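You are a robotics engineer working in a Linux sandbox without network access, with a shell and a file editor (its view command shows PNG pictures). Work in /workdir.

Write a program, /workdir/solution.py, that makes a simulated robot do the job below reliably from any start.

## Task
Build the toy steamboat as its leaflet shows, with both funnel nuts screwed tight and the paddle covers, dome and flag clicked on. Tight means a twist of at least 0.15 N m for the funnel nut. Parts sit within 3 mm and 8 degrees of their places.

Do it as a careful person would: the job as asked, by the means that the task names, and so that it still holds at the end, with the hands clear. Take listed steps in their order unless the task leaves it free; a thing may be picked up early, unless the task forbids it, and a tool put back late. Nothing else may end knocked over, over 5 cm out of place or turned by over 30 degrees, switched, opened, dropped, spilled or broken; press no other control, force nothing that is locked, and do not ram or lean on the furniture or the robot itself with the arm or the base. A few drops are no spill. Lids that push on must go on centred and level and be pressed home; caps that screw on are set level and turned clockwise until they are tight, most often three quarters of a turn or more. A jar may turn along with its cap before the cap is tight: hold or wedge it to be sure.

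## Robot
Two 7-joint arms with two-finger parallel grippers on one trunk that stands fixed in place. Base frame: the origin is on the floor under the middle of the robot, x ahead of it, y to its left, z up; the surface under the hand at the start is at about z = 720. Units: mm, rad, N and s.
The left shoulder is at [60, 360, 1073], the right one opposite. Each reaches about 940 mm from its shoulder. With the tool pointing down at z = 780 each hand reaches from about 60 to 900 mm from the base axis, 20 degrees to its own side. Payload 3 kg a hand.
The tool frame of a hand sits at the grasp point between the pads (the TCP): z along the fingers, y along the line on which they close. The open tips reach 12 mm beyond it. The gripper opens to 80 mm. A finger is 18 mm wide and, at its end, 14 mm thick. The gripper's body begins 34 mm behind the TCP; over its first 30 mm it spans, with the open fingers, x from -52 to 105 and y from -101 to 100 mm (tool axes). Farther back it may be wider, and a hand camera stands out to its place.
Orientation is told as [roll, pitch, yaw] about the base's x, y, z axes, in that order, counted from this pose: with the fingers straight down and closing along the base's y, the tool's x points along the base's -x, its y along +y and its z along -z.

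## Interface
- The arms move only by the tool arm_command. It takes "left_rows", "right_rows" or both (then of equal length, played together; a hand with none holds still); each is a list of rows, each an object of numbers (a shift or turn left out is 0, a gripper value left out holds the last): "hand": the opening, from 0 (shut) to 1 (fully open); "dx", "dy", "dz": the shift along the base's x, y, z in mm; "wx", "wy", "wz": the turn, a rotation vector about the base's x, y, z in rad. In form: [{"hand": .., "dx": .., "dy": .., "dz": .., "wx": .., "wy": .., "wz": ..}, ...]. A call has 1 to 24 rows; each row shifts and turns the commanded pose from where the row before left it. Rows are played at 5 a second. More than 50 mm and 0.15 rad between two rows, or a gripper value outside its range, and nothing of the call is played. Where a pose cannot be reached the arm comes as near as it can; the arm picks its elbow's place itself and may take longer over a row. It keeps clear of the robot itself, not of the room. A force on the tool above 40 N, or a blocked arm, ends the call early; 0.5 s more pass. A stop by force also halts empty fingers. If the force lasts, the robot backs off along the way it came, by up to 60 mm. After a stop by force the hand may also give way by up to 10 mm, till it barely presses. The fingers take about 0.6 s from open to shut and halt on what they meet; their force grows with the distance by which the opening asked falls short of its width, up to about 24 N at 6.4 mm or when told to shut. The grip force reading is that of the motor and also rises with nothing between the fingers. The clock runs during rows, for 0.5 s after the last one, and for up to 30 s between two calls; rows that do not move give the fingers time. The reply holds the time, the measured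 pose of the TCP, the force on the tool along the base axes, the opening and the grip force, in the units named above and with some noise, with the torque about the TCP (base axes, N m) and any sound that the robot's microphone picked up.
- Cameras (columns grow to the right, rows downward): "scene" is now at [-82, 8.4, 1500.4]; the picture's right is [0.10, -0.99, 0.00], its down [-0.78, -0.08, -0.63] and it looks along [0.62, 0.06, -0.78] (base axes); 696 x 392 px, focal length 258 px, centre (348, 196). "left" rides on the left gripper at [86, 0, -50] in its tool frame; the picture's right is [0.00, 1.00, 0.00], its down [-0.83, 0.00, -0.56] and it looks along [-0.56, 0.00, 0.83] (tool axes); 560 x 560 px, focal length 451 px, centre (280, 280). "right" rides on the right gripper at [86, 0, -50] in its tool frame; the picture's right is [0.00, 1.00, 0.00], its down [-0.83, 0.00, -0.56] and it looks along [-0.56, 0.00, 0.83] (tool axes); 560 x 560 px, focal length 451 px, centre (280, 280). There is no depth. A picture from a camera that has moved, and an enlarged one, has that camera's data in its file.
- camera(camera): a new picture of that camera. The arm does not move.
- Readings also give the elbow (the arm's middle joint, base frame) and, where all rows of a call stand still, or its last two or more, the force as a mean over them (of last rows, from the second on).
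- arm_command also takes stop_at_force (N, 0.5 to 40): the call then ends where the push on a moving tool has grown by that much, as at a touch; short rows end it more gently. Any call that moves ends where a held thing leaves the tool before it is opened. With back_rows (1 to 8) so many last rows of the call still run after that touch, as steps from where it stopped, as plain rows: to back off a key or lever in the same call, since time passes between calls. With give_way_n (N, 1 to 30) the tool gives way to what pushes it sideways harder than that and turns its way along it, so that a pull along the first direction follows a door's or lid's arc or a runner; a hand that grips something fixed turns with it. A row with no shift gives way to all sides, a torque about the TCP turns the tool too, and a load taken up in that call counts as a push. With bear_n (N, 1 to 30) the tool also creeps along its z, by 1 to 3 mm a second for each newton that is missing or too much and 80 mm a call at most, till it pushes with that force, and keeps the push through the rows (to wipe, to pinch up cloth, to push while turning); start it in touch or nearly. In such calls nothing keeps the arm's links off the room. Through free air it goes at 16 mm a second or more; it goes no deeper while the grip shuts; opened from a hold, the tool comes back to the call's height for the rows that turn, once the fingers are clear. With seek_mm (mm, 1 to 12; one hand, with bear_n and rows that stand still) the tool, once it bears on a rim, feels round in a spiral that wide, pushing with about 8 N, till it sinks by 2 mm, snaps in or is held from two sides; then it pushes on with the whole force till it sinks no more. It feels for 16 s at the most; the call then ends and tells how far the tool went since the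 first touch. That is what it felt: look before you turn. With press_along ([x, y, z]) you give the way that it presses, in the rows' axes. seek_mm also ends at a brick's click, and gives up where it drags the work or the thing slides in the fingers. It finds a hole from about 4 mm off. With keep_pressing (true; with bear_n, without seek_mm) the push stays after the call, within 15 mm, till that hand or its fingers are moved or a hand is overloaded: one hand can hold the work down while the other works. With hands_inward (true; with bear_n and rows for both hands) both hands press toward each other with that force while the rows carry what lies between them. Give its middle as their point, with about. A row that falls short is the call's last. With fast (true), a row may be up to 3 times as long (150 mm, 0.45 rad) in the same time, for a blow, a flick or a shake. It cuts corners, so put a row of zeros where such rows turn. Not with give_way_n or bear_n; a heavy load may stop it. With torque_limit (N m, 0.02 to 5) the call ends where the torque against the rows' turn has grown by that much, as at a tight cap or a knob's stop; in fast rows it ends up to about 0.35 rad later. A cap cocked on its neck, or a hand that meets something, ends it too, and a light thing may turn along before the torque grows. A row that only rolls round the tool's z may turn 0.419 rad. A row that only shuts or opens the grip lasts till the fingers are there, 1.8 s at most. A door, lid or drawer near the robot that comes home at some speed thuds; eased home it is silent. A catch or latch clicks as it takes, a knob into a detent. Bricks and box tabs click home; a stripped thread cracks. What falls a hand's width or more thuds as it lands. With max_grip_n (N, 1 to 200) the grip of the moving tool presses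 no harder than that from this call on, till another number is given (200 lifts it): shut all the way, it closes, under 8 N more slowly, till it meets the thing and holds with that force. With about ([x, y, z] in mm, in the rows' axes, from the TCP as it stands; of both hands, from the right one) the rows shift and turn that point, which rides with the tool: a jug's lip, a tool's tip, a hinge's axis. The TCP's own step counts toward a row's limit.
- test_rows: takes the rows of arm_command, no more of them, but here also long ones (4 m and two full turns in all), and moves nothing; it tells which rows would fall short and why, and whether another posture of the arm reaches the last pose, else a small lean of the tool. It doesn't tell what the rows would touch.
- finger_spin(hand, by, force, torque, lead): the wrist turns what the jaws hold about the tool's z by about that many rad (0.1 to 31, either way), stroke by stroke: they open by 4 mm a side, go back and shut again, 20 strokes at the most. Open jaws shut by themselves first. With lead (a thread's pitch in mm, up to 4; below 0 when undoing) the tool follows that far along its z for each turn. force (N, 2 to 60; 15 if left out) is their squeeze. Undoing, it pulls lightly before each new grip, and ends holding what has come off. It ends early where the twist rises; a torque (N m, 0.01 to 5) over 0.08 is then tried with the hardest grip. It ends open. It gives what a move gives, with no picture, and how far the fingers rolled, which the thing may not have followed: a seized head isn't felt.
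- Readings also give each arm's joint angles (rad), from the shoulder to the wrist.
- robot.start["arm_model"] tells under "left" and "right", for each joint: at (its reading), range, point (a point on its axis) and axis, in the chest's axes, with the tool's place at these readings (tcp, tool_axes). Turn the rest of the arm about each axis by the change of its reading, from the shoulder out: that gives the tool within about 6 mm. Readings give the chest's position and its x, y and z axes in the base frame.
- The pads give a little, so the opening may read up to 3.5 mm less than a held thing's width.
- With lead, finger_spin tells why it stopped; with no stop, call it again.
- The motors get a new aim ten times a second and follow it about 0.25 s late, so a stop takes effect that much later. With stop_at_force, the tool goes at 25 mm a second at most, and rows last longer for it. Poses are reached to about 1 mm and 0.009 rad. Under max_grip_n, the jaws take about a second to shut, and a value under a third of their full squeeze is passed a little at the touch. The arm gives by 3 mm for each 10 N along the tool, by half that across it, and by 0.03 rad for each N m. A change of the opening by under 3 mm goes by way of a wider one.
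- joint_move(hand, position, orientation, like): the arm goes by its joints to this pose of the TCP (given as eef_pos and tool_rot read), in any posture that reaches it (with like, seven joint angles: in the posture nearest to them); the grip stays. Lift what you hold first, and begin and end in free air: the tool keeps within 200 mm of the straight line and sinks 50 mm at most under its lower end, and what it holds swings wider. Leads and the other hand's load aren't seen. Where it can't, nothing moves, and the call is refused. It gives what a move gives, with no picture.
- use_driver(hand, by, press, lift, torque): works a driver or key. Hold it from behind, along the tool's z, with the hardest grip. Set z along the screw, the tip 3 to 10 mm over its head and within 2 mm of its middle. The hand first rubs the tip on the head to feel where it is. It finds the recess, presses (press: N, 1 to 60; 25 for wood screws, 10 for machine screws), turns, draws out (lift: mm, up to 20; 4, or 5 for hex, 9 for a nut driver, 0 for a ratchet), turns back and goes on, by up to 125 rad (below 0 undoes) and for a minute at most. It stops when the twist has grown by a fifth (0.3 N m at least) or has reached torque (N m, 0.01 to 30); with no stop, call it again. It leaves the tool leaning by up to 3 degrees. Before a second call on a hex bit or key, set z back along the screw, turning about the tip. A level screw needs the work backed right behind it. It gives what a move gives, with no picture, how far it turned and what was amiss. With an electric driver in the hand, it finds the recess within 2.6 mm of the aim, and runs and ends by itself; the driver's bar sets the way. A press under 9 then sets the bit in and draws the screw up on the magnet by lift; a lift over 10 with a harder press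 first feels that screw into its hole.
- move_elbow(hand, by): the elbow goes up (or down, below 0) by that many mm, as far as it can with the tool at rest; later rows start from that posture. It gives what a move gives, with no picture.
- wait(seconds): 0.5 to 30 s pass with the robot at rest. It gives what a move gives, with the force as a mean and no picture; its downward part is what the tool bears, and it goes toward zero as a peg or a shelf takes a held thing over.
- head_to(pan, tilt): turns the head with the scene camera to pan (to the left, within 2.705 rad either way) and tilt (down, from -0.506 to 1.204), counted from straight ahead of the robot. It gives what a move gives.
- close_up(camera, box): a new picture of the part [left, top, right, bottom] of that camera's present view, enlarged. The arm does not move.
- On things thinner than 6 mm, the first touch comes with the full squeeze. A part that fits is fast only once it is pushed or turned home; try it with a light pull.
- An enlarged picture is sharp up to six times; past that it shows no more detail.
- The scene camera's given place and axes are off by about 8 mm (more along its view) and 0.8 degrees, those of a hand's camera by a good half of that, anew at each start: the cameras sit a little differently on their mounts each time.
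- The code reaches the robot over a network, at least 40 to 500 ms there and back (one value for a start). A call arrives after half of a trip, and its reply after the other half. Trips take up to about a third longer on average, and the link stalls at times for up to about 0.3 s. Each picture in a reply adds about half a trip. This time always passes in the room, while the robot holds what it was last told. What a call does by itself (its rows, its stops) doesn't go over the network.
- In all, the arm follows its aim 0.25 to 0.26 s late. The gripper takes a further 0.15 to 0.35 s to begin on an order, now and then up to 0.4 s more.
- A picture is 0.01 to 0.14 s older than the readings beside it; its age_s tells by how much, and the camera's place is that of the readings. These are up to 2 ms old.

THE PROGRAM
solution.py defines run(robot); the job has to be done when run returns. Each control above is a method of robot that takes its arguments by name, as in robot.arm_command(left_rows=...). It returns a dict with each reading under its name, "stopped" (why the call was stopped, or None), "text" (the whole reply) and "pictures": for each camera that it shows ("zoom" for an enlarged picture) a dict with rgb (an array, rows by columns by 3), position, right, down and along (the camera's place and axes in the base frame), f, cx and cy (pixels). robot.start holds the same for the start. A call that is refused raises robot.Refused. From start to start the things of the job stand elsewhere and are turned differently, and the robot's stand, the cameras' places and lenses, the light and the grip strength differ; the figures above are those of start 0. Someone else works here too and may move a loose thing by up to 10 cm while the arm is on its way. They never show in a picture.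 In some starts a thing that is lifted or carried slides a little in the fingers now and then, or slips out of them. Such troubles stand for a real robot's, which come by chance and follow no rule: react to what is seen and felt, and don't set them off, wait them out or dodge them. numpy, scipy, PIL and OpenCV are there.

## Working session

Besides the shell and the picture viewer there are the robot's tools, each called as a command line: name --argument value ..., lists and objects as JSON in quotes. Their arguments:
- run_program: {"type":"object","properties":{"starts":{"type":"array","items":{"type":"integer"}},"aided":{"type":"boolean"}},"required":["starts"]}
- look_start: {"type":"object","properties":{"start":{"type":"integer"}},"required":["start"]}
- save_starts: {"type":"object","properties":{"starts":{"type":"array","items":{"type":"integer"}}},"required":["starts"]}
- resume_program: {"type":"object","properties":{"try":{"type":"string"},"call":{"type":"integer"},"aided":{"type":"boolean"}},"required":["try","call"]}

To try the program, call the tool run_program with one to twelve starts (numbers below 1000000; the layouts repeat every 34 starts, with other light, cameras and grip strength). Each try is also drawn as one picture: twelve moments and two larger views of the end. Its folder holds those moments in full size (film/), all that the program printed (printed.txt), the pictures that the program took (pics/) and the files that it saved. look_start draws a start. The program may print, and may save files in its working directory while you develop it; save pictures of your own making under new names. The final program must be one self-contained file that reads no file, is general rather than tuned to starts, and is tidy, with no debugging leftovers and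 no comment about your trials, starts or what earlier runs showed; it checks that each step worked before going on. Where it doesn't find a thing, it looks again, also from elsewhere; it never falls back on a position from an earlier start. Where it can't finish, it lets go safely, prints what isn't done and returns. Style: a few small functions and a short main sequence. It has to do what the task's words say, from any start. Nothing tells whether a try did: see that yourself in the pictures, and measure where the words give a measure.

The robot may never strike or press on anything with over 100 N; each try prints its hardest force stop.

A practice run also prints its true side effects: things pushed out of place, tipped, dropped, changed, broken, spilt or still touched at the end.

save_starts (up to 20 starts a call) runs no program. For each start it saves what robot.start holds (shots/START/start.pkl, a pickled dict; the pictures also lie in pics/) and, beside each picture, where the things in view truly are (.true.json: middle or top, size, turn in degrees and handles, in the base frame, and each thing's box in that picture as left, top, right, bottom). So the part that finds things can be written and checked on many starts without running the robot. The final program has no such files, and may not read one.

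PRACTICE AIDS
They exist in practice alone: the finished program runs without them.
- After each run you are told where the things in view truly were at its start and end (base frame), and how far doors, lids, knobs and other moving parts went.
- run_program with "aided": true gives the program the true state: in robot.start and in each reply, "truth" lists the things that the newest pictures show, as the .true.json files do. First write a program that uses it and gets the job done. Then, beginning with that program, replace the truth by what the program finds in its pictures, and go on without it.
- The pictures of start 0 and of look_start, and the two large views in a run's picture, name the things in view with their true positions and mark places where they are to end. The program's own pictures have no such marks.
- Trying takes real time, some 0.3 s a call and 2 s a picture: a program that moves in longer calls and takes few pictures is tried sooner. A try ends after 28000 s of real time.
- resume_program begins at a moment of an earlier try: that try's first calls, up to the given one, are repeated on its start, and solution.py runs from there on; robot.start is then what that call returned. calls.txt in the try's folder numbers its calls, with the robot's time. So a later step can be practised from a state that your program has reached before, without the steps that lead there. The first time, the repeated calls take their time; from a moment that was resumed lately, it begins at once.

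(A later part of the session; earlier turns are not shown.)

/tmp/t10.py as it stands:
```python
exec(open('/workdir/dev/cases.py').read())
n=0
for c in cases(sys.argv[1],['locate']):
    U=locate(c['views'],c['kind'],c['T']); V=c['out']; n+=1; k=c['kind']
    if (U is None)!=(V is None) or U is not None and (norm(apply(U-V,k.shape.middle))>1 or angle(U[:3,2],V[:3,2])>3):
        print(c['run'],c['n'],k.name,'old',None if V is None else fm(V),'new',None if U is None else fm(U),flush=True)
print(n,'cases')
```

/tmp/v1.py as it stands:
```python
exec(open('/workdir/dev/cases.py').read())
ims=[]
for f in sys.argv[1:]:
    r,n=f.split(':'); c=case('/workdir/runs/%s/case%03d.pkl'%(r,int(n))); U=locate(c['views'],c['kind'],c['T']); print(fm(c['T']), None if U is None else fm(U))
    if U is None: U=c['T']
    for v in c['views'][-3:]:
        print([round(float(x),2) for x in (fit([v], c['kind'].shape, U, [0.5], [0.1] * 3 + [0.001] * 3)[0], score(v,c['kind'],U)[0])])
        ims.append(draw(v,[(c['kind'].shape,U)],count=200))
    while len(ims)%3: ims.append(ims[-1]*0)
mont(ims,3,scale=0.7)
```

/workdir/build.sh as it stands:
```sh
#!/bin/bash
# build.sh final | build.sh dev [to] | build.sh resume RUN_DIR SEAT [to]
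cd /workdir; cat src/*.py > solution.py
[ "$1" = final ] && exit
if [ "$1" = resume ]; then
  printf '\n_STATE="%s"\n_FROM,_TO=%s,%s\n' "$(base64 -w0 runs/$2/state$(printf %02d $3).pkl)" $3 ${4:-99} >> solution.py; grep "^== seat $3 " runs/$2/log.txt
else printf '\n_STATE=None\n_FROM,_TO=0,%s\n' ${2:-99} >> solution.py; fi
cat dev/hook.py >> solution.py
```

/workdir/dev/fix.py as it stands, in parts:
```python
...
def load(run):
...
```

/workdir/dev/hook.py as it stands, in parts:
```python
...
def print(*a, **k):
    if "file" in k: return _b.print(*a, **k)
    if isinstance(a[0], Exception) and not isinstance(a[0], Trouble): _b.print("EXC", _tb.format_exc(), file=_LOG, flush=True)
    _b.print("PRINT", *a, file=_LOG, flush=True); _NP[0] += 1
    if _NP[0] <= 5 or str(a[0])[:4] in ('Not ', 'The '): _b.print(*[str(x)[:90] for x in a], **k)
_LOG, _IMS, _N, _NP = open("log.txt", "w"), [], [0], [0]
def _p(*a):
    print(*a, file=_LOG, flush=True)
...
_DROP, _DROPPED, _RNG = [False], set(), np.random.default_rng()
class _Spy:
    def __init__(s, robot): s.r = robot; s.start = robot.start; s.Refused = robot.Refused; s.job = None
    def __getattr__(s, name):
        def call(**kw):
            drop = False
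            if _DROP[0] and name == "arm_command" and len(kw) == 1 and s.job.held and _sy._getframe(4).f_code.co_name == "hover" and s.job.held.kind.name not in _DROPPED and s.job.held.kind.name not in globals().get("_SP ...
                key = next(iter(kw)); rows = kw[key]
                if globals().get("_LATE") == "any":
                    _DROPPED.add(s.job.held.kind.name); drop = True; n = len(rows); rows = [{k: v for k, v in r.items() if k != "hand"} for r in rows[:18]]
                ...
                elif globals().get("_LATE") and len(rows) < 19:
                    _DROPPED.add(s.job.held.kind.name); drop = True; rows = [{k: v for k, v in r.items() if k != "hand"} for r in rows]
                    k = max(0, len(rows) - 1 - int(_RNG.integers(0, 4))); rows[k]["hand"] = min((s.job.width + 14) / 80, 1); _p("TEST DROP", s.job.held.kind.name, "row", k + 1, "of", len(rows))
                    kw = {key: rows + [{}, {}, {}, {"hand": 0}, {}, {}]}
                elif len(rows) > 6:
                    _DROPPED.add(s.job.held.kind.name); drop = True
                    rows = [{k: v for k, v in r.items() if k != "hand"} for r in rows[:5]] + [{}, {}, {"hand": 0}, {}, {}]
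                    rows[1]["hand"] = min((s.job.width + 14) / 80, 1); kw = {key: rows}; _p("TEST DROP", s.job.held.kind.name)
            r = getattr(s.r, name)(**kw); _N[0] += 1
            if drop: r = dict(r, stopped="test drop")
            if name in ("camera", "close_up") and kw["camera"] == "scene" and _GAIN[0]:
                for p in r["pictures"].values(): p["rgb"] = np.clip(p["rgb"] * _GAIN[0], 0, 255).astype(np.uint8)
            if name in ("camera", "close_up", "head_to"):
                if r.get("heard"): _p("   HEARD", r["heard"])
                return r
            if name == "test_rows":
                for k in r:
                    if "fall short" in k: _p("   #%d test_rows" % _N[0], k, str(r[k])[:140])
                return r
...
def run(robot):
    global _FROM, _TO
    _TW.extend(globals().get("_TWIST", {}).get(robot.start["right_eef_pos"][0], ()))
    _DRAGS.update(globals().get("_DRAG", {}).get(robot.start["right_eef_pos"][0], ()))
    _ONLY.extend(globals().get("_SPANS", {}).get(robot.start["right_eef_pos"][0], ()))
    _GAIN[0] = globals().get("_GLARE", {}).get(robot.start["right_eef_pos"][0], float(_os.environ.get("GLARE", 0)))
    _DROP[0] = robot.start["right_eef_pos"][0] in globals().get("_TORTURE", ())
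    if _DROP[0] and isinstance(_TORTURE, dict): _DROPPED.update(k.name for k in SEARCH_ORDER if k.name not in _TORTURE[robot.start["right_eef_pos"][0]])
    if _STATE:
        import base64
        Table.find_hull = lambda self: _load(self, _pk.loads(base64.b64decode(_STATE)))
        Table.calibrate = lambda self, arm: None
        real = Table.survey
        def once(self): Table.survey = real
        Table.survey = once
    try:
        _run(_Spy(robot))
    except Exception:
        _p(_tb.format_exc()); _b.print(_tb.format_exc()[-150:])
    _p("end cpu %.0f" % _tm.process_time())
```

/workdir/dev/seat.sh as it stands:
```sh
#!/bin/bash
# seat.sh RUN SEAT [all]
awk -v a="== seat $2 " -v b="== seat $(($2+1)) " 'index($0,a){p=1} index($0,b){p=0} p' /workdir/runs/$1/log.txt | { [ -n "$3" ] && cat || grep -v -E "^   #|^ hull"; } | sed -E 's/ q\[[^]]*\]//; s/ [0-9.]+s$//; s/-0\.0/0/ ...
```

```bash
cd /workdir; export OMP_NUM_THREADS=1; ./build.sh dev; (TROUBLE=slide,drop,move timeout 500 python dev/mock.py 3 > /tmp/mock3.out 2>&1 &) ; python - <<'E'
import pickle,json
for n in (31,65,99):
    s=pickle.load(open(f'shots/{n}/start.pkl','rb')); print(n,s['right_eef_pos'])
    t=json.load(open(f'shots/{n}/pics/000_scene.true.json'))
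    t=t if isinstance(t,list) else t.get('things',t)
    for o in t:
        if 'buoy' in o['name']: print('  ',o['name'],o.get('middle') or o.get('top'))
E
timeout 400 python /tmp/t10.py '022_start1*' 2>&1 | tail -8; cat /tmp/mock3.out
```

```text
31 [613.3, -118.2, 1011.3]
   orange lifebuoy None
   white lifebuoy None
   purple lifebuoy None
65 [655.0, -146.2, 989.2]
   orange lifebuoy None
   white lifebuoy None
   purple lifebuoy None
99 [481.2, -61.7, 1025.5]
   orange lifebuoy None
   white lifebuoy None
   purple lifebuoy None
022_start1 54 flag old [231.5 -96.5 -28.1 | -35.7 95.9 48.0] new [252.0 -89.8 -28.4 | 28.0 -85.5 -59.7]
144 cases
```

```bash
cd /workdir; export OMP_NUM_THREADS=1; python - <<'E'
import pickle,json
for n in (31,65,99):
    t=json.load(open(f'shots/{n}/pics/000_scene.true.json'))
    t=t if isinstance(t,list) else t.get('things',t)
    for o in t:
        if 'buoy' in o['name']: print(n,o)
E
grep -n -B2 -A6 "img 54" runs/022_start1/log.txt | cut -c1-170; python /tmp/v1.py 022_start1:54; cat /tmp/mock3.out
```

```text
31 {'name': 'orange lifebuoy', 'centre': [799.0, -139.0, 734.0], 'size': [35.0, 33.0, 11.0], 'yaw': 57.0, 'tilt': 0, 'foot_top_z': [729.0, 740.0], 'box': [381, 167, 389, 174]}
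31 {'name': 'white lifebuoy', 'centre': [922.0, -198.0, 725.0], 'size': [35.0, 33.0, 11.0], 'yaw': 54.0, 'tilt': 0, 'foot_top_z': [720.0, 731.0], 'box': [392, 152, 400, 158]}
31 {'name': 'purple lifebuoy', 'centre': [699.0, -273.0, 725.0], 'size': [35.0, 33.0, 11.0], 'yaw': 170.0, 'tilt': 0, 'foot_top_z': [720.0, 731.0], 'box': [415, 186, 425, 194]}
65 {'name': 'orange lifebuoy', 'centre': [799.0, -139.0, 734.0], 'size': [35.0, 33.0, 11.0], 'yaw': 57.0, 'tilt': 0, 'foot_top_z': [729.0, 740.0], 'box': [389, 159, 398, 166]}
65 {'name': 'white lifebuoy', 'centre': [922.0, -198.0, 725.0], 'size': [35.0, 33.0, 11.0], 'yaw': 54.0, 'tilt': 0, 'foot_top_z': [720.0, 731.0], 'box': [401, 142, 409, 149]}
65 {'name': 'purple lifebuoy', 'centre': [699.0, -273.0, 725.0], 'size': [35.0, 33.0, 11.0], 'yaw': 170.0, 'tilt': 0, 'foot_top_z': [720.0, 731.0], 'box': [425, 179, 434, 187]}
99 {'name': 'orange lifebuoy', 'centre': [799.0, -139.0, 734.0], 'size': [35.0, 33.0, 11.0], 'yaw': 57.0, 'tilt': 0, 'foot_top_z': [729.0, 740.0]}
99 {'name': 'white lifebuoy', 'centre': [922.0, -198.0, 725.0], 'size': [35.0, 33.0, 11.0], 'yaw': 54.0, 'tilt': 0, 'foot_top_z': [720.0, 731.0]}
99 {'name': 'purple lifebuoy', 'centre': [699.0, -273.0, 725.0], 'size': [35.0, 33.0, 11.0], 'yaw': 170.0, 'tilt': 0, 'foot_top_z': [720.0, 731.0], 'box': [412, 186, 420, 193]}
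515-   #621 1094s r 9 [211.2 -93.9 49.9 | -0.2 -0.1 165] F[-0.8 -0.4  0.8] o32.0  q[-0.1  0.4  0.6  2.4 -0.5  0.5 -0.4]  
516-   #624 1097s r 10 [217.5 -104.9 30.4 | -0.0 0.1 113] F[-0.3  0.1 -0.5] o32.0  q[ 0.1  0.4  0.4  2.4 -0.4  0.4  0.4]  
517: refit flag  [231.5 -96.5 -28.1 | -35.7 95.9 48] moved 33.0 sup 0.36 sc 0.70 0.56 img 54
518- plan flag seat  NONE 0.0s
519- plan flag aside  NONE 0.0s
520- plan flag aside ['purple lifebuoy', 'orange lifebuoy', 'white lifebuoy'] NONE 0.0s
521-   #627 1100s r 4 [253.9 -103.9 43.2 | 0.1 -0.0 120] F[ 0.8 -0.4 -0.2] o0.2   
522-   #628 1104s r 18 [253.2 -103.9 0.5 | 0.1 -0.0 120] F[-0.6 -0.8 -0.3] o0.2 stop=3 q[ 0.1  0.5  0.3  2.5 -0.5  0.3  0.3]  
523-PRINT the fingers did not meet the flag
[218.1 -104.6 -35.0 | 0.0 0.0 -66.6] [252.0 -89.8 -28.4 | 28.0 -85.5 -59.7]
[0.55, 0.85]
[0.66, 0.83]
the funnel nut sits askew in the fingers
the left arm did not arrive: the held thing left the tool
the orange lifebuoy slipped out of the fingers
The steamboat is built.
mock: 92s real, 711s sim; not seated: []
```

```bash
cd /workdir; export OMP_NUM_THREADS=1; python - <<'E'
s=open('dev/hook.py').read()
s=s.replace('''            r = getattr(s.r, name)(**kw); _N[0] += 1
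''','''            r = getattr(s.r, name)(**kw); _N[0] += 1
            if r.get("time_s", 0) > globals().get("_LIMIT", 1e9) and not s.job.held: raise _Enough()
''')
s=s.replace("class _Spy:","class _Enough(BaseException): pass\nclass _Spy:")
s=s.replace('''    except Exception:
        _p(_tb.format_exc())''','''    except _Enough:
        _p("ENOUGH"); _b.print("test time limit")
    except Exception:
        _p(_tb.format_exc())''')
open('dev/hook.py','w').write(s)
E
cat > /tmp/tail2.py <<'E'
_LATE="any"
_LIMIT=720
_SPANS={613.3:[16,17],655.0:[16,17],484.8:[13],637.0:[13],581.0:[13],497.4:[13],561.6:[13],577.9:[13],621.5:[0,12,16],523.8:[13,15],501.2:[3],534.1:[3,13]}
_TORTURE={484.8:["mast"],637.0:["mast"],581.0:["mast"],497.4:["mast"],561.6:["mast"],577.9:["mast"],501.2:["paddle cover"],534.1:["mast"]}
_DRAG={621.5:["ballast","duck","orange lifebuoy"],523.8:["flag"],534.1:["paddle cover"]}
E
./build.sh dev; cat /tmp/tail2.py >> solution.py; python -c "import solution"; rm -rf /tmp/src_v7; cp -r src /tmp/src_v7
```

```text
(no output)
```

run_program --starts '[31,65,70,76,81,16,2,9,1,5,72,7]'

```text
start 31: the program ran to its end; ended at 216 s after 148 calls; force stops 0; side effects: none; picture: runs/027_start31/film.png
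truly, at the start (base frame, mm): ballast weight middle [604.0, 172.0, 740.0], turned 152.0 degrees; steamboat cabin middle [595.0, 65.0, 743.0], turned -88.0 degrees; cabin roof middle [511.0, 60.0, 741.0], turned -90.0 degrees; steamboat funnel middle [537.0, -49.0, 746.0], turned 149.0 degrees; paddle wheel middle [600.0, 306.0, 759.0], turned -90.0 degrees; steamboat funnel middle [482.0, -27.0, 746.0], turned 141.0 degrees; paddle wheel middle [520.0, 306.0, 759.0], turned -90.0 degrees; steamboat wheelhouse middle [908.0, 321.0, 744.0], turned -165.0 degrees; steamboat mast middle [780.0, -190.0, 768.0], turned -90.0 degrees; orange lifebuoy middle [799.0, -139.0, 734.0], turned 57.0 degrees; white lifebuoy middle [922.0, -198.0, 725.0], turned 54.0 degrees; purple lifebuoy middle [699.0, -273.0, 725.0], turned 170.0 degrees; duck captain middle [615.0, -56.0, 750.0], turned 80.0 degrees; funnel nut middle [624.0, -316.0, 727.0], turned 162.0 degrees; paddle cover middle [752.0, 302.0, 741.0], turned -166.0 degrees; funnel nut middle [486.0, -126.0, 736.0], turned -86.0 degrees
truly, at the end (base frame, mm): ballast weight middle [604.0, 172.0, 740.0], turned 152.0 degrees; steamboat cabin middle [595.0, 65.0, 743.0], turned -88.0 degrees; cabin roof middle [511.0, 60.0, 741.0], turned -90.0 degrees; steamboat funnel middle [537.0, -49.0, 746.0], turned 149.0 degrees; paddle wheel middle [600.0, 306.0, 759.0], turned -90.0 degrees; steamboat funnel middle [482.0, -27.0, 746.0], turned 141.0 degrees; paddle wheel middle [520.0, 306.0, 759.0], turned -90.0 degrees; steamboat wheelhouse middle [908.0, 321.0, 744.0], turned -165.0 degrees; steamboat mast middle [577.0, -205.0, 768.0], turned -90.0 degrees; orange lifebuoy middle [728.0, 177.0, 770.0], turned 72.0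 degrees; white lifebuoy middle [728.0, 178.0, 781.0], turned 24.0 degrees; purple lifebuoy middle [699.0, -273.0, 725.0], turned 170.0 degrees; duck captain middle [615.0, -56.0, 750.0], turned 80.0 degrees; funnel nut middle [624.0, -316.0, 727.0], turned 162.0 degrees; paddle cover middle [752.0, 302.0, 741.0], turned -166.0 degrees; funnel nut middle [486.0, -126.0, 736.0], turned -86.0 degrees
Not done: ballast, paddle wheel, paddle wheel, paddle cover, paddle cover, cabin, roof, fu

start 65: the program ran to its end; ended at 166 s after 119 calls; force stops 0; side effects: none; picture: runs/027_start65/film.png
truly, at the start (base frame, mm): ballast weight middle [604.0, 172.0, 740.0], turned 152.0 degrees; steamboat cabin middle [595.0, 65.0, 743.0], turned -88.0 degrees; cabin roof middle [511.0, 60.0, 741.0], turned -90.0 degrees; steamboat funnel middle [537.0, -49.0, 746.0], turned 149.0 degrees; paddle wheel middle [600.0, 306.0, 759.0], turned -90.0 degrees; steamboat funnel middle [482.0, -27.0, 746.0], turned 141.0 degrees; paddle wheel middle [520.0, 306.0, 759.0], turned -90.0 degrees; steamboat wheelhouse middle [908.0, 321.0, 744.0], turned -165.0 degrees; steamboat mast middle [780.0, -190.0, 768.0], turned -90.0 degrees; orange lifebuoy middle [799.0, -139.0, 734.0], turned 57.0 degrees; white lifebuoy middle [922.0, -198.0, 725.0], turned 54.0 degrees; purple lifebuoy middle [699.0, -273.0, 725.0], turned 170.0 degrees; duck captain middle [615.0, -56.0, 750.0], turned 80.0 degrees; funnel nut middle [624.0, -316.0, 727.0], turned 162.0 degrees; paddle cover middle [752.0, 302.0, 741.0], turned -166.0 degrees; funnel nut middle [486.0, -126.0, 736.0], turned -86.0 degrees
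truly, at the end (base frame, mm): ballast weight middle [604.0, 172.0, 740.0], turned 152.0 degrees; steamboat cabin middle [595.0, 65.0, 743.0], turned -88.0 degrees; cabin roof middle [511.0, 60.0, 741.0], turned -90.0 degrees; steamboat funnel middle [537.0, -49.0, 746.0], turned 149.0 degrees; paddle wheel middle [600.0, 306.0, 759.0], turned -90.0 degrees; steamboat funnel middle [482.0, -27.0, 746.0], turned 141.0 degrees; paddle wheel middle [520.0, 306.0, 759.0], turned -90.0 degrees; steamboat wheelhouse middle [908.0, 321.0, 744.0], turned -165.0 degrees; steamboat mast middle [785.0, -184.0, 768.0], turned -88.0 degrees; orange lifebuoy middle [729.0, 177.0, 770.0], turned 72.0 degrees; white lifebuoy middle [728.0, 177.0, 781.0], turned 54.0 degrees; purple lifebuoy middle [699.0, -273.0, 725.0], turned 170.0 degrees; duck captain middle [615.0, -56.0, 750.0], turned 80.0 degrees; funnel nut middle [624.0, -316.0, 727.0], turned 162.0 degrees; paddle cover middle [752.0, 302.0, 741.0], turned -166.0 degrees; funnel nut middle [486.0, -126.0, 736.0], turned -86.0 degrees
Not done: ballast, paddle wheel, paddle wheel, paddle cover, paddle cover, cabin, roof, fu

start 70: the program ran to its end; ended at 234 s after 154 calls; force stops 0; side effects: none; picture: runs/027_start70/film.png
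truly, at the start (base frame, mm): ballast weight middle [770.0, -241.0, 731.0], turned 48.0 degrees; steamboat cabin middle [417.0, 174.0, 743.0], turned 172.0 degrees; cabin roof middle [361.0, 10.0, 741.0], turned -90.0 degrees; steamboat funnel middle [307.0, -88.0, 737.0], turned 86.0 degrees; paddle wheel middle [450.0, 256.0, 759.0], turned -90.0 degrees; steamboat funnel middle [411.0, 334.0, 737.0], turned -3.0 degrees; paddle wheel middle [370.0, 256.0, 759.0], turned -90.0 degrees; steamboat wheelhouse middle [596.0, 283.0, 753.0], turned -7.0 degrees; steamboat mast middle [630.0, -240.0, 768.0], turned -90.0 degrees; orange lifebuoy middle [349.0, -150.0, 734.0], turned -138.0 degrees; white lifebuoy middle [443.0, -250.0, 734.0], turned -27.0 degrees; purple lifebuoy middle [552.0, -323.0, 725.0], turned 41.0 degrees; duck captain middle [440.0, -394.0, 741.0], turned -19.0 degrees; funnel nut middle [404.0, -81.0, 736.0], turned -78.0 degrees; paddle cover middle [513.0, 268.0, 741.0], turned 81.0 degrees; funnel nut middle [459.0, -190.0, 736.0], turned 91.0 degrees
truly, at the end (base frame, mm): ballast weight middle [770.0, -241.0, 731.0], turned 48.0 degrees; steamboat cabin middle [417.0, 174.0, 743.0], turned 172.0 degrees; cabin roof middle [361.0, 10.0, 741.0], turned -90.0 degrees; steamboat funnel middle [307.0, -88.0, 737.0], turned 86.0 degrees; paddle wheel middle [450.0, 256.0, 759.0], turned -90.0 degrees; steamboat funnel middle [411.0, 334.0, 737.0], turned -3.0 degrees; paddle wheel middle [370.0, 256.0, 759.0], turned -90.0 degrees; steamboat wheelhouse middle [596.0, 283.0, 753.0], turned -7.0 degrees; steamboat mast middle [575.0, -126.0, 804.0], turned 119.0 degrees; orange lifebuoy middle [349.0, -150.0, 734.0], turned -138.0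 degrees; white lifebuoy middle [443.0, -250.0, 734.0], turned -27.0 degrees; purple lifebuoy middle [552.0, -323.0, 725.0], turned 41.0 degrees; duck captain middle [440.0, -394.0, 741.0], turned -19.0 degrees; funnel nut middle [404.0, -81.0, 736.0], turned -78.0 degrees; paddle cover middle [513.0, 268.0, 741.0], turned 81.0 degrees; funnel nut middle [459.0, -190.0, 736.0], turned 91.0 degrees
the right arm did not arrive: test drop
the mast slipped out of the fingers
a mast is not in sight
Not done: ballast, paddle wheel, paddle wheel, paddle cover, paddle cover, cabin, roof, fu

start 76: the program ran to its end; ended at 158 s after 114 calls; force stops 0; side effects: none; picture: runs/027_start76/film.png
truly, at the start (base frame, mm): ballast weight middle [383.0, 200.0, 740.0], turned 176.0 degrees; steamboat cabin middle [393.0, -104.0, 743.0], turned -87.0 degrees; cabin roof middle [311.0, 110.0, 741.0], turned -90.0 degrees; steamboat funnel middle [268.0, 205.0, 737.0], turned 46.0 degrees; paddle wheel middle [400.0, 356.0, 759.0], turned -90.0 degrees; steamboat funnel middle [441.0, 309.0, 746.0], turned 178.0 degrees; paddle wheel middle [320.0, 356.0, 759.0], turned -90.0 degrees; steamboat wheelhouse middle [301.0, 8.0, 753.0], turned -13.0 degrees; steamboat mast middle [580.0, -140.0, 768.0], turned -90.0 degrees; orange lifebuoy middle [454.0, -228.0, 725.0], turned -126.0 degrees; white lifebuoy middle [368.0, -236.0, 725.0], turned -118.0 degrees; purple lifebuoy middle [547.0, -184.0, 733.0], turned -17.0 degrees; duck captain middle [695.0, -122.0, 741.0], turned 113.0 degrees; funnel nut middle [514.0, -286.0, 727.0], turned -94.0 degrees; paddle cover middle [484.0, 486.0, 732.0], turned 66.0 degrees; funnel nut middle [378.0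, 4.0, 736.0], turned 37.0 degrees
truly, at the end (base frame, mm): ballast weight middle [383.0, 200.0, 740.0], turned 176.0 degrees; steamboat cabin middle [393.0, -104.0, 743.0], turned -87.0 degrees; cabin roof middle [311.0, 110.0, 741.0], turned -90.0 degrees; steamboat funnel middle [268.0, 205.0, 737.0], turned 46.0 degrees; paddle wheel middle [400.0, 356.0, 759.0], turned -90.0 degrees; steamboat funnel middle [441.0, 309.0, 746.0], turned 178.0 degrees; paddle wheel middle [320.0, 356.0, 759.0], turned -90.0 degrees; steamboat wheelhouse middle [301.0, 8.0, 753.0], turned -13.0 degrees; steamboat mast middle [527.0, -28.0, 804.0], turned -71.0 degrees; orange lifebuoy middle [454.0, -228.0, 725.0], turned -126.0 degrees; white lifebuoy middle [368.0, -236.0, 725.0], turned -118.0 degrees; purple lifebuoy middle [547.0, -184.0, 733.0], turned -17.0 degrees; duck captain middle [695.0, -122.0, 741.0], turned 113.0 degrees; funnel nut middle [514.0, -286.0, 727.0], turned -94.0 degrees; paddle cover middle [484.0, 486.0, 732.0], turned 66.0 degrees; funnel nut middle [378.0, 4.0, 736.0], turned 37.0 degrees
the right arm did not arrive: test drop
the mast hangs in the fingers by its end
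Not done: ballast, paddle wheel, paddle wheel, paddle cover, paddle cover, cabin, roof, fu

start 81: the program ran to its end; ended at 177 s after 123 calls; force stops 0; side effects: none; picture: runs/027_start81/film.png
truly, at the start (base frame, mm): ballast weight middle [660.0, -401.0, 731.0], turned 143.0 degrees; steamboat cabin middle [545.0, -35.0, 743.0], turned -88.0 degrees; cabin roof middle [461.0, -40.0, 741.0], turned -90.0 degrees; steamboat funnel middle [412.0, 291.0, 737.0], turned 63.0 degrees; paddle wheel middle [550.0, 206.0, 759.0], turned -90.0 degrees; steamboat funnel middle [407.0, 111.0, 737.0], turned 9.0 degrees; paddle wheel middle [470.0, 206.0, 759.0], turned -90.0 degrees; steamboat wheelhouse middle [690.0, 175.0, 753.0], turned -2.0 degrees; steamboat mast middle [730.0, -290.0, 768.0], turned -90.0 degrees; orange lifebuoy middle [419.0, -244.0, 731.0], turned -102.0 degrees; white lifebuoy middle [769.0, -331.0, 731.0], turned 105.0 degrees; purple lifebuoy middle [547.0, -139.0, 734.0], turned -152.0 degrees; duck captain middle [493.0, -243.0, 750.0], turned 142.0 degrees; funnel nut middle [491.0, -184.0, 736.0], turned -79.0 degrees; paddle cover middle [666.0, 311.0, 732.0], turned 172.0 degrees; funnel nut middle [545.0, -263.0, 736.0], turned 81.0 degrees
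truly, at the end (base frame, mm): ballast weight middle [660.0, -401.0, 731.0], turned 143.0 degrees; steamboat cabin middle [545.0, -35.0, 743.0], turned -88.0 degrees; cabin roof middle [461.0, -40.0, 741.0], turned -90.0 degrees; steamboat funnel middle [412.0, 291.0, 737.0], turned 63.0 degrees; paddle wheel middle [550.0, 206.0, 759.0], turned -90.0 degrees; steamboat funnel middle [407.0, 111.0, 737.0], turned 9.0 degrees; paddle wheel middle [470.0, 206.0, 759.0], turned -90.0 degrees; steamboat wheelhouse middle [690.0, 175.0, 753.0], turned -2.0 degrees; steamboat mast middle [677.0, -178.0, 804.0], turned 11.0 degrees; orange lifebuoy middle [419.0, -244.0, 731.0], turned -102.0 degrees; white lifebuoy middle [769.0, -331.0, 731.0], turned 105.0 degrees; purple lifebuoy middle [547.0, -139.0, 734.0], turned -152.0 degrees; duck captain middle [493.0, -243.0, 750.0], turned 142.0 degrees; funnel nut middle [491.0, -184.0, 736.0], turned -79.0 degrees; paddle cover middle [666.0, 311.0, 732.0], turned 172.0 degrees; funnel nut middle [545.0, -263.0, 736.0], turned 81.0 degrees
the right arm did not arrive: test drop
Not done: ballast, paddle wheel, paddle wheel, paddle cover, paddle cover, cabin, roof, fu

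start 16: the program ran to its end; ended at 342 s after 173 calls; force stops 0; side effects: none; picture: runs/027_start16/film.png
truly, at the start (base frame, mm): ballast weight middle [485.0, -288.0, 731.0], turned 86.0 degrees; steamboat cabin middle [395.0, 65.0, 743.0], turned -88.0 degrees; cabin roof middle [311.0, 60.0, 741.0], turned -90.0 degrees; steamboat funnel middle [296.0, 149.0, 746.0], turned -54.0 degrees; paddle wheel middle [400.0, 306.0, 759.0], turned -90.0 degrees; steamboat funnel middle [483.0, 258.0, 746.0], turned 72.0 degrees; paddle wheel middle [320.0, 306.0, 759.0], turned -90.0 degrees; steamboat wheelhouse middle [379.0, 234.0, 753.0], turned -156.0 degrees; steamboat mast middle [580.0, -190.0, 768.0], turned -90.0 degrees; orange lifebuoy middle [526.0, -237.0, 732.0], turned -99.0 degrees; white lifebuoy middle [380.0, -199.0, 734.0], turned -107.0 degrees; purple lifebuoy middle [600.0, -136.0, 734.0], turned 3.0 degrees; duck captain middle [311.0, -165.0, 750.0], turned -42.0 degrees; funnel nut middle [397.0, 173.0, 736.0], turned 165.0 degrees; paddle cover middle [436.0, 412.0, 732.0], turned -31.0 degrees; funnel nut middle [275.0, -90.0, 734.0], turned -112.0 degrees
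truly, at the end (base frame, mm): ballast weight middle [485.0, -288.0, 731.0], turned 86.0 degrees; steamboat cabin middle [395.0, 65.0, 743.0], turned -88.0 degrees; cabin roof middle [311.0, 60.0, 741.0], turned -90.0 degrees; steamboat funnel middle [296.0, 149.0, 746.0], turned -54.0 degrees; paddle wheel middle [400.0, 306.0, 759.0], turned -90.0 degrees; steamboat funnel middle [483.0, 258.0, 746.0], turned 72.0 degrees; paddle wheel middle [320.0, 306.0, 759.0], turned -90.0 degrees; steamboat wheelhouse middle [379.0, 234.0, 753.0], turned -156.0 degrees; steamboat mast middle [528.0, -78.0, 804.0], turned -116.0 degrees; orange lifebuoy middle [526.0, -237.0, 732.0], turned -99.0 degrees; white lifebuoy middle [380.0, -199.0, 734.0], turned -107.0 degrees; purple lifebuoy middle [600.0, -136.0, 734.0], turned 3.0 degrees; duck captain middle [311.0, -165.0, 750.0], turned -42.0 degrees; funnel nut middle [397.0, 173.0, 736.0], turned 165.0 degrees; paddle cover middle [436.0, 412.0, 732.0], turned -31.0 degrees; funnel nut middle [275.0, -90.0, 734.0], turned -112.0 degrees
the right arm did not arrive: test drop
the mast slipped out of the fingers
the fingers did not get at the mast
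Not done: ballast, paddle wheel, paddle wheel, paddle cover, paddle cover, cabin, roof, fu

start 2: the program ran to its end; ended at 233 s after 172 calls; force stops 0; side effects: none; picture: runs/027_start2/film.png
truly, at the start (base frame, mm): ballast weight middle [770.0, -241.0, 731.0], turned 48.0 degrees; steamboat cabin middle [417.0, 174.0, 743.0], turned 172.0 degrees; cabin roof middle [361.0, 10.0, 741.0], turned -90.0 degrees; steamboat funnel middle [307.0, -88.0, 737.0], turned 86.0 degrees; paddle wheel middle [450.0, 256.0, 759.0], turned -90.0 degrees; steamboat funnel middle [411.0, 334.0, 737.0], turned -3.0 degrees; paddle wheel middle [370.0, 256.0, 759.0], turned -90.0 degrees; steamboat wheelhouse middle [596.0, 283.0, 753.0], turned -7.0 degrees; steamboat mast middle [630.0, -240.0, 768.0], turned -90.0 degrees; orange lifebuoy middle [349.0, -150.0, 734.0], turned -138.0 degrees; white lifebuoy middle [443.0, -250.0, 734.0], turned -27.0 degrees; purple lifebuoy middle [552.0, -323.0, 725.0], turned 41.0 degrees; duck captain middle [440.0, -394.0, 741.0], turned -19.0 degrees; funnel nut middle [404.0, -81.0, 736.0], turned -78.0 degrees; paddle cover middle [513.0, 268.0, 741.0], turned 81.0 degrees; funnel nut middle [459.0, -190.0, 736.0], turned 91.0 degrees
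truly, at the end (base frame, mm): ballast weight middle [770.0, -241.0, 731.0], turned 48.0 degrees; steamboat cabin middle [417.0, 174.0, 743.0], turned 172.0 degrees; cabin roof middle [361.0, 10.0, 741.0], turned -90.0 degrees; steamboat funnel middle [307.0, -88.0, 737.0], turned 86.0 degrees; paddle wheel middle [450.0, 256.0, 759.0], turned -90.0 degrees; steamboat funnel middle [411.0, 334.0, 737.0], turned -3.0 degrees; paddle wheel middle [370.0, 256.0, 759.0], turned -90.0 degrees; steamboat wheelhouse middle [596.0, 283.0, 753.0], turned -7.0 degrees; steamboat mast middle [577.0, -128.0, 804.0], turned 106.0 degrees; orange lifebuoy middle [349.0, -150.0, 734.0], turned -138.0 degrees; white lifebuoy middle [443.0, -250.0, 734.0], turned -27.0 degrees; purple lifebuoy middle [552.0, -323.0, 725.0], turned 41.0 degrees; duck captain middle [440.0, -394.0, 741.0], turned -19.0 degrees; funnel nut middle [404.0, -81.0, 736.0], turned -78.0 degrees; paddle cover middle [513.0, 268.0, 741.0], turned 81.0 degrees; funnel nut middle [459.0, -190.0, 736.0], turned 91.0 degrees
the right arm did not arrive: test drop
the mast slipped out of the fingers
a mast is not in sight
Not done: ballast, paddle wheel, paddle wheel, paddle cover, paddle cover, cabin, roof, fu

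start 9: the program ran to its end; ended at 348 s after 267 calls; force stops 0; side effects: none; picture: runs/027_start9/film.png
truly, at the start (base frame, mm): ballast weight middle [531.0, -134.0, 740.0], turned -44.0 degrees; steamboat cabin middle [545.0, 65.0, 743.0], turned -88.0 degrees; cabin roof middle [461.0, 60.0, 741.0], turned -90.0 degrees; steamboat funnel middle [722.0, 260.0, 746.0], turned 28.0 degrees; paddle wheel middle [550.0, 306.0, 759.0], turned -90.0 degrees; steamboat funnel middle [480.0, 425.0, 737.0], turned 69.0 degrees; paddle wheel middle [470.0, 306.0, 759.0], turned -90.0 degrees; steamboat wheelhouse middle [533.0, 245.0, 753.0], turned 89.0 degrees; steamboat mast middle [730.0, -190.0, 768.0], turned -90.0 degrees; orange lifebuoy middle [467.0, -143.0, 734.0], turned 82.0 degrees; white lifebuoy middle [659.0, -302.0, 725.0], turned 176.0 degrees; purple lifebuoy middle [581.0, -265.0, 725.0], turned 29.0 degrees; duck captain middle [535.0, -74.0, 750.0], turned 12.0 degrees; funnel nut middle [465.0, -45.0, 736.0], turned -90.0 degrees; paddle cover middle [632.0, 261.0, 741.0], turned 18.0 degrees; funnel nut middle [414.0, -140.0, 727.0], turned -96.0 degrees
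truly, at the end (base frame, mm): ballast weight middle [531.0, -134.0, 740.0], turned -44.0 degrees; steamboat cabin middle [545.0, 65.0, 743.0], turned -88.0 degrees; cabin roof middle [461.0, 60.0, 741.0], turned -90.0 degrees; steamboat funnel middle [722.0, 260.0, 746.0], turned 28.0 degrees; paddle wheel middle [550.0, 306.0, 759.0], turned -90.0 degrees; steamboat funnel middle [480.0, 425.0, 737.0], turned 69.0 degrees; paddle wheel middle [470.0, 306.0, 759.0], turned -90.0 degrees; steamboat wheelhouse middle [533.0, 245.0, 753.0], turned 89.0 degrees; steamboat mast middle [677.0, -78.0, 804.0], turned -169.0 degrees; orange lifebuoy middle [467.0, -143.0, 734.0], turned 82.0 degrees; white lifebuoy middle [659.0, -302.0, 725.0], turned 176.0 degrees; purple lifebuoy middle [581.0, -265.0, 725.0], turned 29.0 degrees; duck captain middle [535.0, -74.0, 750.0], turned 12.0 degrees; funnel nut middle [465.0, -45.0, 736.0], turned -90.0 degrees; paddle cover middle [632.0, 261.0, 741.0], turned 18.0 degrees; funnel nut middle [414.0, -140.0, 727.0], turned -96.0 degrees
the right arm did not arrive: test drop
the mast slipped out of the fingers
the mast is no longer where it was
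a mast is not in sight
a mast is not in sight
Not done: ballast, paddle wheel, paddle wheel, paddle cover, paddle cover, cabin, roof, fu

start 1: the program ran to its end; ended at 275 s after 207 calls; force stops 0; side effects: none; picture: runs/027_start1/film.png
truly, at the start (base frame, mm): ballast weight middle [624.0, -136.0, 740.0], turned 21.0 degrees; steamboat cabin middle [445.0, 65.0, 743.0], turned -88.0 degrees; cabin roof middle [361.0, 60.0, 741.0], turned -90.0 degrees; steamboat funnel middle [413.0, 171.0, 746.0], turned -30.0 degrees; paddle wheel middle [450.0, 306.0, 759.0], turned -90.0 degrees; steamboat funnel middle [316.0, 191.0, 737.0], turned 13.0 degrees; paddle wheel middle [370.0, 306.0, 759.0], turned -90.0 degrees; steamboat wheelhouse middle [550.0, 404.0, 744.0], turned -83.0 degrees; steamboat mast middle [630.0, -190.0, 768.0], turned -90.0 degrees; orange lifebuoy middle [517.0, -236.0, 732.0], turned 67.0 degrees; white lifebuoy middle [448.0, -49.0, 734.0], turned -138.0 degrees; purple lifebuoy middle [399.0, -110.0, 734.0], turned 90.0 degrees; duck captain middle [693.0, -230.0, 741.0], turned 105.0 degrees; funnel nut middle [313.0, -93.0, 727.0], turned -161.0 degrees; paddle cover middle [540.0, 295.0, 741.0], turned -86.0 degrees; funnel nut middle [448.0, -315.0, 727.0], turned 44.0 degrees
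truly, at the end (base frame, mm): ballast weight middle [579.0, 96.0, 776.0], turned 5.0 degrees; steamboat cabin middle [445.0, 65.0, 743.0], turned -88.0 degrees; cabin roof middle [361.0, 60.0, 741.0], turned -90.0 degrees; steamboat funnel middle [413.0, 171.0, 746.0], turned -30.0 degrees; paddle wheel middle [450.0, 306.0, 759.0], turned -90.0 degrees; steamboat funnel middle [316.0, 191.0, 737.0], turned 13.0 degrees; paddle wheel middle [370.0, 306.0, 759.0], turned -90.0 degrees; steamboat wheelhouse middle [550.0, 404.0, 744.0], turned -83.0 degrees; steamboat mast middle [630.0, -190.0, 768.0], turned -90.0 degrees; orange lifebuoy middle [578.0, 179.0, 770.0], turned 73.0 degrees; white lifebuoy middle [448.0, -49.0, 734.0], turned -138.0 degrees; purple lifebuoy middle [399.0, -110.0, 734.0], turned 90.0 degrees; duck captain middle [579.0, -35.0, 786.0], turned -90.0 degrees; funnel nut middle [313.0, -93.0, 727.0], turned -161.0 degrees; paddle cover middle [540.0, 295.0, 741.0], turned -86.0 degrees; funnel nut middle [448.0, -315.0, 727.0], turned 44.0 degrees
the fingers did not get at the duck
Not done: paddle wheel, paddle wheel, paddle cover, paddle cover, cabin, roof, funnel, fun

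start 5: the program ran to its end; ended at 182 s after 134 calls; force stops 0; side effects: none; picture: runs/027_start5/film.png
truly, at the start (base frame, mm): ballast weight middle [577.0, -316.0, 740.0], turned 147.0 degrees; steamboat cabin middle [445.0, -35.0, 743.0], turned -88.0 degrees; cabin roof middle [361.0, -40.0, 741.0], turned -90.0 degrees; steamboat funnel middle [465.0, 66.0, 746.0], turned -44.0 degrees; paddle wheel middle [450.0, 206.0, 759.0], turned -90.0 degrees; steamboat funnel middle [418.0, 315.0, 737.0], turned -144.0 degrees; paddle wheel middle [370.0, 206.0, 759.0], turned -90.0 degrees; steamboat wheelhouse middle [541.0, 166.0, 753.0], turned -107.0 degrees; steamboat mast middle [630.0, -290.0, 768.0], turned -90.0 degrees; orange lifebuoy middle [537.0, -380.0, 725.0], turned -83.0 degrees; white lifebuoy middle [309.0, -146.0, 725.0], turned 160.0 degrees; purple lifebuoy middle [392.0, -280.0, 734.0], turned -171.0 degrees; duck captain middle [507.0, -254.0, 750.0], turned -20.0 degrees; funnel nut middle [370.0, 75.0, 736.0], turned 174.0 degrees; paddle cover middle [726.0, 250.0, 732.0], turned 179.0 degrees; funnel nut middle [420.0, -341.0, 732.0], turned -8.0 degrees
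truly, at the end (base frame, mm): ballast weight middle [577.0, -316.0, 740.0], turned 147.0 degrees; steamboat cabin middle [445.0, -35.0, 743.0], turned -88.0 degrees; cabin roof middle [361.0, -40.0, 741.0], turned -90.0 degrees; steamboat funnel middle [465.0, 66.0, 746.0], turned -44.0 degrees; paddle wheel middle [450.0, 206.0, 759.0], turned -90.0 degrees; steamboat funnel middle [418.0, 315.0, 737.0], turned -144.0 degrees; paddle wheel middle [370.0, 206.0, 759.0], turned -90.0 degrees; steamboat wheelhouse middle [541.0, 166.0, 753.0], turned -107.0 degrees; steamboat mast middle [577.0, -178.0, 804.0], turned -90.0 degrees; orange lifebuoy middle [537.0, -380.0, 725.0], turned -83.0 degrees; white lifebuoy middle [309.0, -146.0, 725.0], turned 160.0 degrees; purple lifebuoy middle [392.0, -280.0, 734.0], turned -171.0 degrees; duck captain middle [507.0, -254.0, 750.0], turned -20.0 degrees; funnel nut middle [370.0, 75.0, 736.0], turned 174.0 degrees; paddle cover middle [726.0, 250.0, 732.0], turned 179.0 degrees; funnel nut middle [420.0, -341.0, 732.0], turned -8.0 degrees
no hand gets at the flag
Not done: ballast, paddle wheel, paddle wheel, paddle cover, paddle cover, cabin, roof, fu

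start 72: the program ran to its end; ended at 140 s after 114 calls; force stops 0; side effects: none; picture: runs/027_start72/film.png
truly, at the start (base frame, mm): ballast weight middle [402.0, -351.0, 731.0], turned -52.0 degrees; steamboat cabin middle [495.0, 15.0, 743.0], turned -88.0 degrees; cabin roof middle [411.0, 10.0, 741.0], turned -90.0 degrees; steamboat funnel middle [527.0, 359.0, 737.0], turned -80.0 degrees; paddle wheel middle [500.0, 256.0, 759.0], turned -90.0 degrees; steamboat funnel middle [563.0, 248.0, 746.0], turned -179.0 degrees; paddle wheel middle [420.0, 256.0, 759.0], turned -90.0 degrees; steamboat wheelhouse middle [490.0, 145.0, 753.0], turned -90.0 degrees; steamboat mast middle [680.0, -240.0, 768.0], turned -90.0 degrees; orange lifebuoy middle [462.0, -316.0, 725.0], turned -175.0 degrees; white lifebuoy middle [431.0, 120.0, 734.0], turned -72.0 degrees; purple lifebuoy middle [545.0, -369.0, 725.0], turned 92.0 degrees; duck captain middle [513.0, -98.0, 750.0], turned -151.0 degrees; funnel nut middle [484.0, -157.0, 736.0], turned -154.0 degrees; paddle cover middle [411.0, 399.0, 732.0], turned -138.0 degrees; funnel nut middle [455.0, -88.0, 736.0], turned -167.0 degrees
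truly, at the end (base frame, mm): ballast weight middle [402.0, -351.0, 731.0], turned -52.0 degrees; steamboat cabin middle [495.0, 15.0, 743.0], turned -88.0 degrees; cabin roof middle [411.0, 10.0, 741.0], turned -90.0 degrees; steamboat funnel middle [527.0, 359.0, 737.0], turned -80.0 degrees; paddle wheel middle [500.0, 256.0, 759.0], turned -90.0 degrees; steamboat funnel middle [563.0, 248.0, 746.0], turned -180.0 degrees; paddle wheel middle [420.0, 256.0, 759.0], turned -90.0 degrees; steamboat wheelhouse middle [490.0, 145.0, 753.0], turned -90.0 degrees; steamboat mast middle [680.0, -240.0, 768.0], turned -90.0 degrees; orange lifebuoy middle [462.0, -316.0, 725.0], turned -175.0 degrees; white lifebuoy middle [431.0, 120.0, 734.0], turned -72.0 degrees; purple lifebuoy middle [545.0, -369.0, 725.0], turned 92.0 degrees; duck captain middle [513.0, -98.0, 750.0], turned -151.0 degrees; funnel nut middle [484.0, -157.0, 736.0], turned -154.0 degrees; paddle cover middle [411.0, 399.0, 732.0], turned -138.0 degrees; funnel nut middle [455.0, -88.0, 736.0], turned -167.0 degrees
the left arm did not arrive: test drop
the paddle cover slipped out of the fingers
Not done: ballast, paddle wheel, paddle wheel, paddle cover, cabin, roof, funnel, funnel,

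start 7: the program ran to its end; ended at 348 s after 226 calls; force stops 0; side effects: none; picture: runs/027_start7/film.png
truly, at the start (base frame, mm): ballast weight middle [635.0, -184.0, 731.0], turned -132.0 degrees; steamboat cabin middle [395.0, 65.0, 743.0], turned -88.0 degrees; cabin roof middle [311.0, 60.0, 741.0], turned -90.0 degrees; steamboat funnel middle [466.0, -134.0, 746.0], turned -71.0 degrees; paddle wheel middle [400.0, 306.0, 759.0], turned -90.0 degrees; steamboat funnel middle [292.0, 245.0, 746.0], turned -176.0 degrees; paddle wheel middle [320.0, 306.0, 759.0], turned -90.0 degrees; steamboat wheelhouse middle [346.0, 432.0, 744.0], turned -5.0 degrees; steamboat mast middle [580.0, -190.0, 768.0], turned -90.0 degrees; orange lifebuoy middle [402.0, -179.0, 734.0], turned 123.0 degrees; white lifebuoy middle [315.0, -205.0, 734.0], turned -137.0 degrees; purple lifebuoy middle [433.0, -279.0, 725.0], turned 82.0 degrees; duck captain middle [582.0, -135.0, 750.0], turned -140.0 degrees; funnel nut middle [267.0, 195.0, 732.0], turned 78.0 degrees; paddle cover middle [379.0, 190.0, 741.0], turned 73.0 degrees; funnel nut middle [391.0, -120.0, 736.0], turned -43.0 degrees
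truly, at the end (base frame, mm): ballast weight middle [635.0, -184.0, 731.0], turned -132.0 degrees; steamboat cabin middle [395.0, 65.0, 743.0], turned -88.0 degrees; cabin roof middle [311.0, 60.0, 741.0], turned -90.0 degrees; steamboat funnel middle [466.0, -134.0, 746.0], turned -71.0 degrees; paddle wheel middle [400.0, 306.0, 759.0], turned -90.0 degrees; steamboat funnel middle [292.0, 245.0, 746.0], turned -176.0 degrees; paddle wheel middle [320.0, 306.0, 759.0], turned -90.0 degrees; steamboat wheelhouse middle [346.0, 432.0, 744.0], turned -5.0 degrees; steamboat mast middle [528.0, -78.0, 804.0], turned 139.0 degrees; orange lifebuoy middle [402.0, -179.0, 734.0], turned 123.0 degrees; white lifebuoy middle [315.0, -205.0, 734.0], turned -137.0 degrees; purple lifebuoy middle [433.0, -279.0, 725.0], turned 82.0 degrees; duck captain middle [583.0, -135.0, 750.0], turned -142.0 degrees; funnel nut middle [267.0, 195.0, 732.0], turned 78.0 degrees; paddle cover middle [594.0, 95.0, 777.0], turned 90.0 degrees; funnel nut middle [391.0, -120.0, 736.0], turned -43.0 degrees
the right arm did not arrive: test drop
the mast slipped out of the fingers
the mast is no longer where it was
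Not done: ballast, paddle wheel, paddle wheel, paddle cover, cabin, roof, funnel, funnel,
```

```bash
cd /workdir; grep -c EXC runs/027_*/log.txt; grep -l -E "FAILED|ENOUGH" runs/027_*/log.txt; dev/seat.sh 027_start31 16; dev/seat.sh 027_start31 17; echo; dev/seat.sh 027_start65 16;  dev/seat.sh 027_start65 17 all
```

```text
runs/027_start1/log.txt:0
runs/027_start16/log.txt:0
runs/027_start2/log.txt:0
runs/027_start31/log.txt:0
runs/027_start5/log.txt:0
runs/027_start65/log.txt:0
runs/027_start7/log.txt:0
runs/027_start70/log.txt:0
runs/027_start72/log.txt:0
runs/027_start76/log.txt:0
runs/027_start81/log.txt:0
runs/027_start9/log.txt:0
== seat 16 orange lifebuoy after call 48 cpu 12
 plan orange lifebuoy seat  right take [234 68 -18 | 44 -11 -105] put [-82 -2 16 | 46 0 -90] w35
 refit orange lifebuoy  [234 70 -36 | 0 0 -2] moved 1 sup 0.46 sc 0.34 0.91 img 1
 plan orange lifebuoy seat  right take [233 68 -18 | 44 -11 -105] put [-82 -2 16 | 46 0 -90] w35
 in hand orange lifebuoy slip [-0 -0 0 | -0 0 -0] sup 0.49 sc 0.77 img 2
 INSPECT orange lifebuoy OK off [-0  0 -0] astray 0.28 sup 0.57 sc 0.80 0.84 img 3
== seat 17 white lifebuoy after call 82 cpu 14
 plan white lifebuoy seat  right take [295 192 -24 | 39 10 -75] put [-81 -1 30 | 40 0 -90] w35
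 refit white lifebuoy  [293 193 -44 | 0 0 -0] moved 1 sup 0.46 sc 0.90 0.95 img 4
 plan white lifebuoy seat  NONE
 plan white lifebuoy aside  NONE
 plan white lifebuoy aside ['mast', 'purple lifebuoy', 'flag'] right take [295 191 -28 | 39 23 -60] put [277 -148 -19 | -23 -39 150] w3
 plan white lifebuoy aside ['mast'] right take [295 191 -28 | 39 23 -60] put [277 -150 -19 | 0 -46 180] w35
 plan mast aside  right take [286 52 21 | -0 -0 150] put [300 -150 21 | 0 0 150] w12
 refit mast  [285 51 -35 | 0 0 2] moved 1 sup 0.65 sc 0.68 0.62 img 5
 plan mast aside  right take [285 51 21 | 0 0 150] put [300 -150 21 | 0 0 150] w12
 plan white lifebuoy seat  right take [295 191 -28 | 39 23 -60] put [-81 -2 26 | 46 0 -90] w35
 refit white lifebuoy  [293 193 -44 | 0 0 -4] moved 0 sup 0.43 sc 0.92 0.93 img 6
 plan white lifebuoy seat  right take [295 191 -28 | 39 23 -60] put [-81 -2 26 | 46 0 -90] w35
 in hand white lifebuoy slip [0 -0 1 | -0 0 -0] sup 0.54 sc 0.44 img 7
 INSPECT white lifebuoy OK off [-0 -0 -0] astray 0.21 sup 0.56 sc 0.72 0.74 img 8
PRINT Not done: ballast, paddle wheel, paddle wheel, paddle cover, paddle cover, cabin, roof, funnel, funnel, funnel nut, funnel nut, w
end cpu 17

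== seat 16 orange lifebuoy after call 48 cpu 10
 plan orange lifebuoy seat  right take [234 68 -18 | 44 -11 -105] put [-82 -2 16 | 46 0 -90] w35
 refit orange lifebuoy  [234 70 -35 | 0 0 -1] moved 1 sup 0.48 sc 0.41 0.93 img 1
 plan orange lifebuoy seat  right take [233 68 -18 | 44 -11 -105] put [-82 -2 16 | 46 0 -90] w35
 in hand orange lifebuoy slip [-0 -0 0 | -0 0 -0] sup 0.52 sc 0.80 img 2
 INSPECT orange lifebuoy OK off [0 0 0] astray 0.37 sup 0.57 sc 0.81 0.80 img 3
== seat 17 white lifebuoy after call 81 cpu 12
 plan white lifebuoy seat  right take [295 192 -26 | 40 -0 -90] put [-82 -1 28 | 40 0 -90] w35
   #84 116s r 11 [323 92 90 | 20 5 105] F[ 0 -0 -0. ] o39   
   #87 122s r 24 [296 158 33 | 39 -0 -96] F[-0 -0 -0] o39   
   #88 123s r 3 [295 159 12 | 40 0 -90] F[0 0 0] o39   
 refit white lifebuoy  [293 193 -44 | 0 0 -1] moved 1 sup 0.49 sc 0.92 0.96 img 4
 plan white lifebuoy seat  right take [293 192 -28 | 40 0 -90] put [-82 -1 27 | 40 0 -90] w35
   #91 125s r 4 [293 160 11 | 40 0 -90] F[-0  0 -0] o39   
   #92 127s r 6 [292 172 -4 | 39 -0 -90] F[-0 -0  0] o39 stop=5  
   #93 128s r 1 [293 174 -4 | 39 -0 -90] F[-1 -0 -1] o39 stop=5  
   #94 129s r 1 [293 174 -4 | 39 0 -90] F[-0 -0 -0] o39 stop=5  
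   #95 130s r 1 [294 173 -4 | 39 0 -90] F[-0  0 -0] o39 stop=5  
   #96 130s r 1 [292 172 -4 | 40 0 -90] F[-0  0 -1. ] o39 stop=5  
   #97 133s r 8 [294 191 -28 | 40 0 -90] F[-0 -0  0] o39 stop=5  
   #98 134s r 1 [294 191 -28 | 40 0 -90] F[ 0 -0  0] o39 stop=5  
   #99 135s r 3 [294 191 -28 | 40 0 -90] F[-0  0  0] o34   
   #100 137s r 7 [294 190 6 | 40 0 -90] F[-0  0 -0] o34 stop=7  
   #102 141s r 14 part [-81 1 51 | 0 0 -90] F[0.  0 0] o34   
 in hand white lifebuoy slip [-0 -0 0 | -0 0 -0] sup 0.50 sc 0.33 img 5
 hull -0 0 0 -0.15
   #104 143s r 4 part [-82 0 39 | 0 0 -90] F[0 0 0] o34 stop=5  
   #105 144s r 1 part [-83 1 39 | 0 0 -90] F[-0  0 -0. ] o34 stop=5  
   #106 145s r 1 part [-81 1 39 | 0 -0 -90] F[-0 -0 -0] o34 stop=5  
   #107 146s r 1 part [-81 -0 39 | 0 -0 -90] F[ 0  0 -0] o34 stop=5  
   #108 146s r 1 part [-81 -0 39 | -0 0 -90] F[-0.  -0 -0] o34 stop=5  
   #109 150s r 13 part [-82 0 11 | -0 0 -90] F[-0 -0 -0] o34 stop=5 row 13 (right hand): TOUCH 
   #110 152s r 3 [-81 -2 27 | 40 -0 -90] F[ 0 -1.  -1] o40   
   #111 154s r 7 [-81 -15 43 | 40 -0 -90] F[-0.  -0  0] o40 stop=6  
   #112 155s r 2 [-80 -35 67 | 40 -0 -90] F[ 0  0 -0] o40   
   #115 160s r 23 [9 -51 143 | 10 18 150] F[ 0  0 -0] o40   
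 hull -0 0 0 09
 INSPECT white lifebuoy OK off [ 0 -0  0] astray 0.44 sup 0.56 sc 0.72 0.70 img 6
   #118 163s r 7 [150 -126 219 | -0 0 135] F[0 0 0] o40   
   #119 166s r joint_move [695 -349 316 | 0 0 110] F[-0 -1.  -0] o40   
PRINT Not done: ballast, paddle wheel, paddle wheel, paddle cover, paddle cover, cabin, roof, funnel, funnel, funnel nut, funnel nut, w
end cpu 14
```

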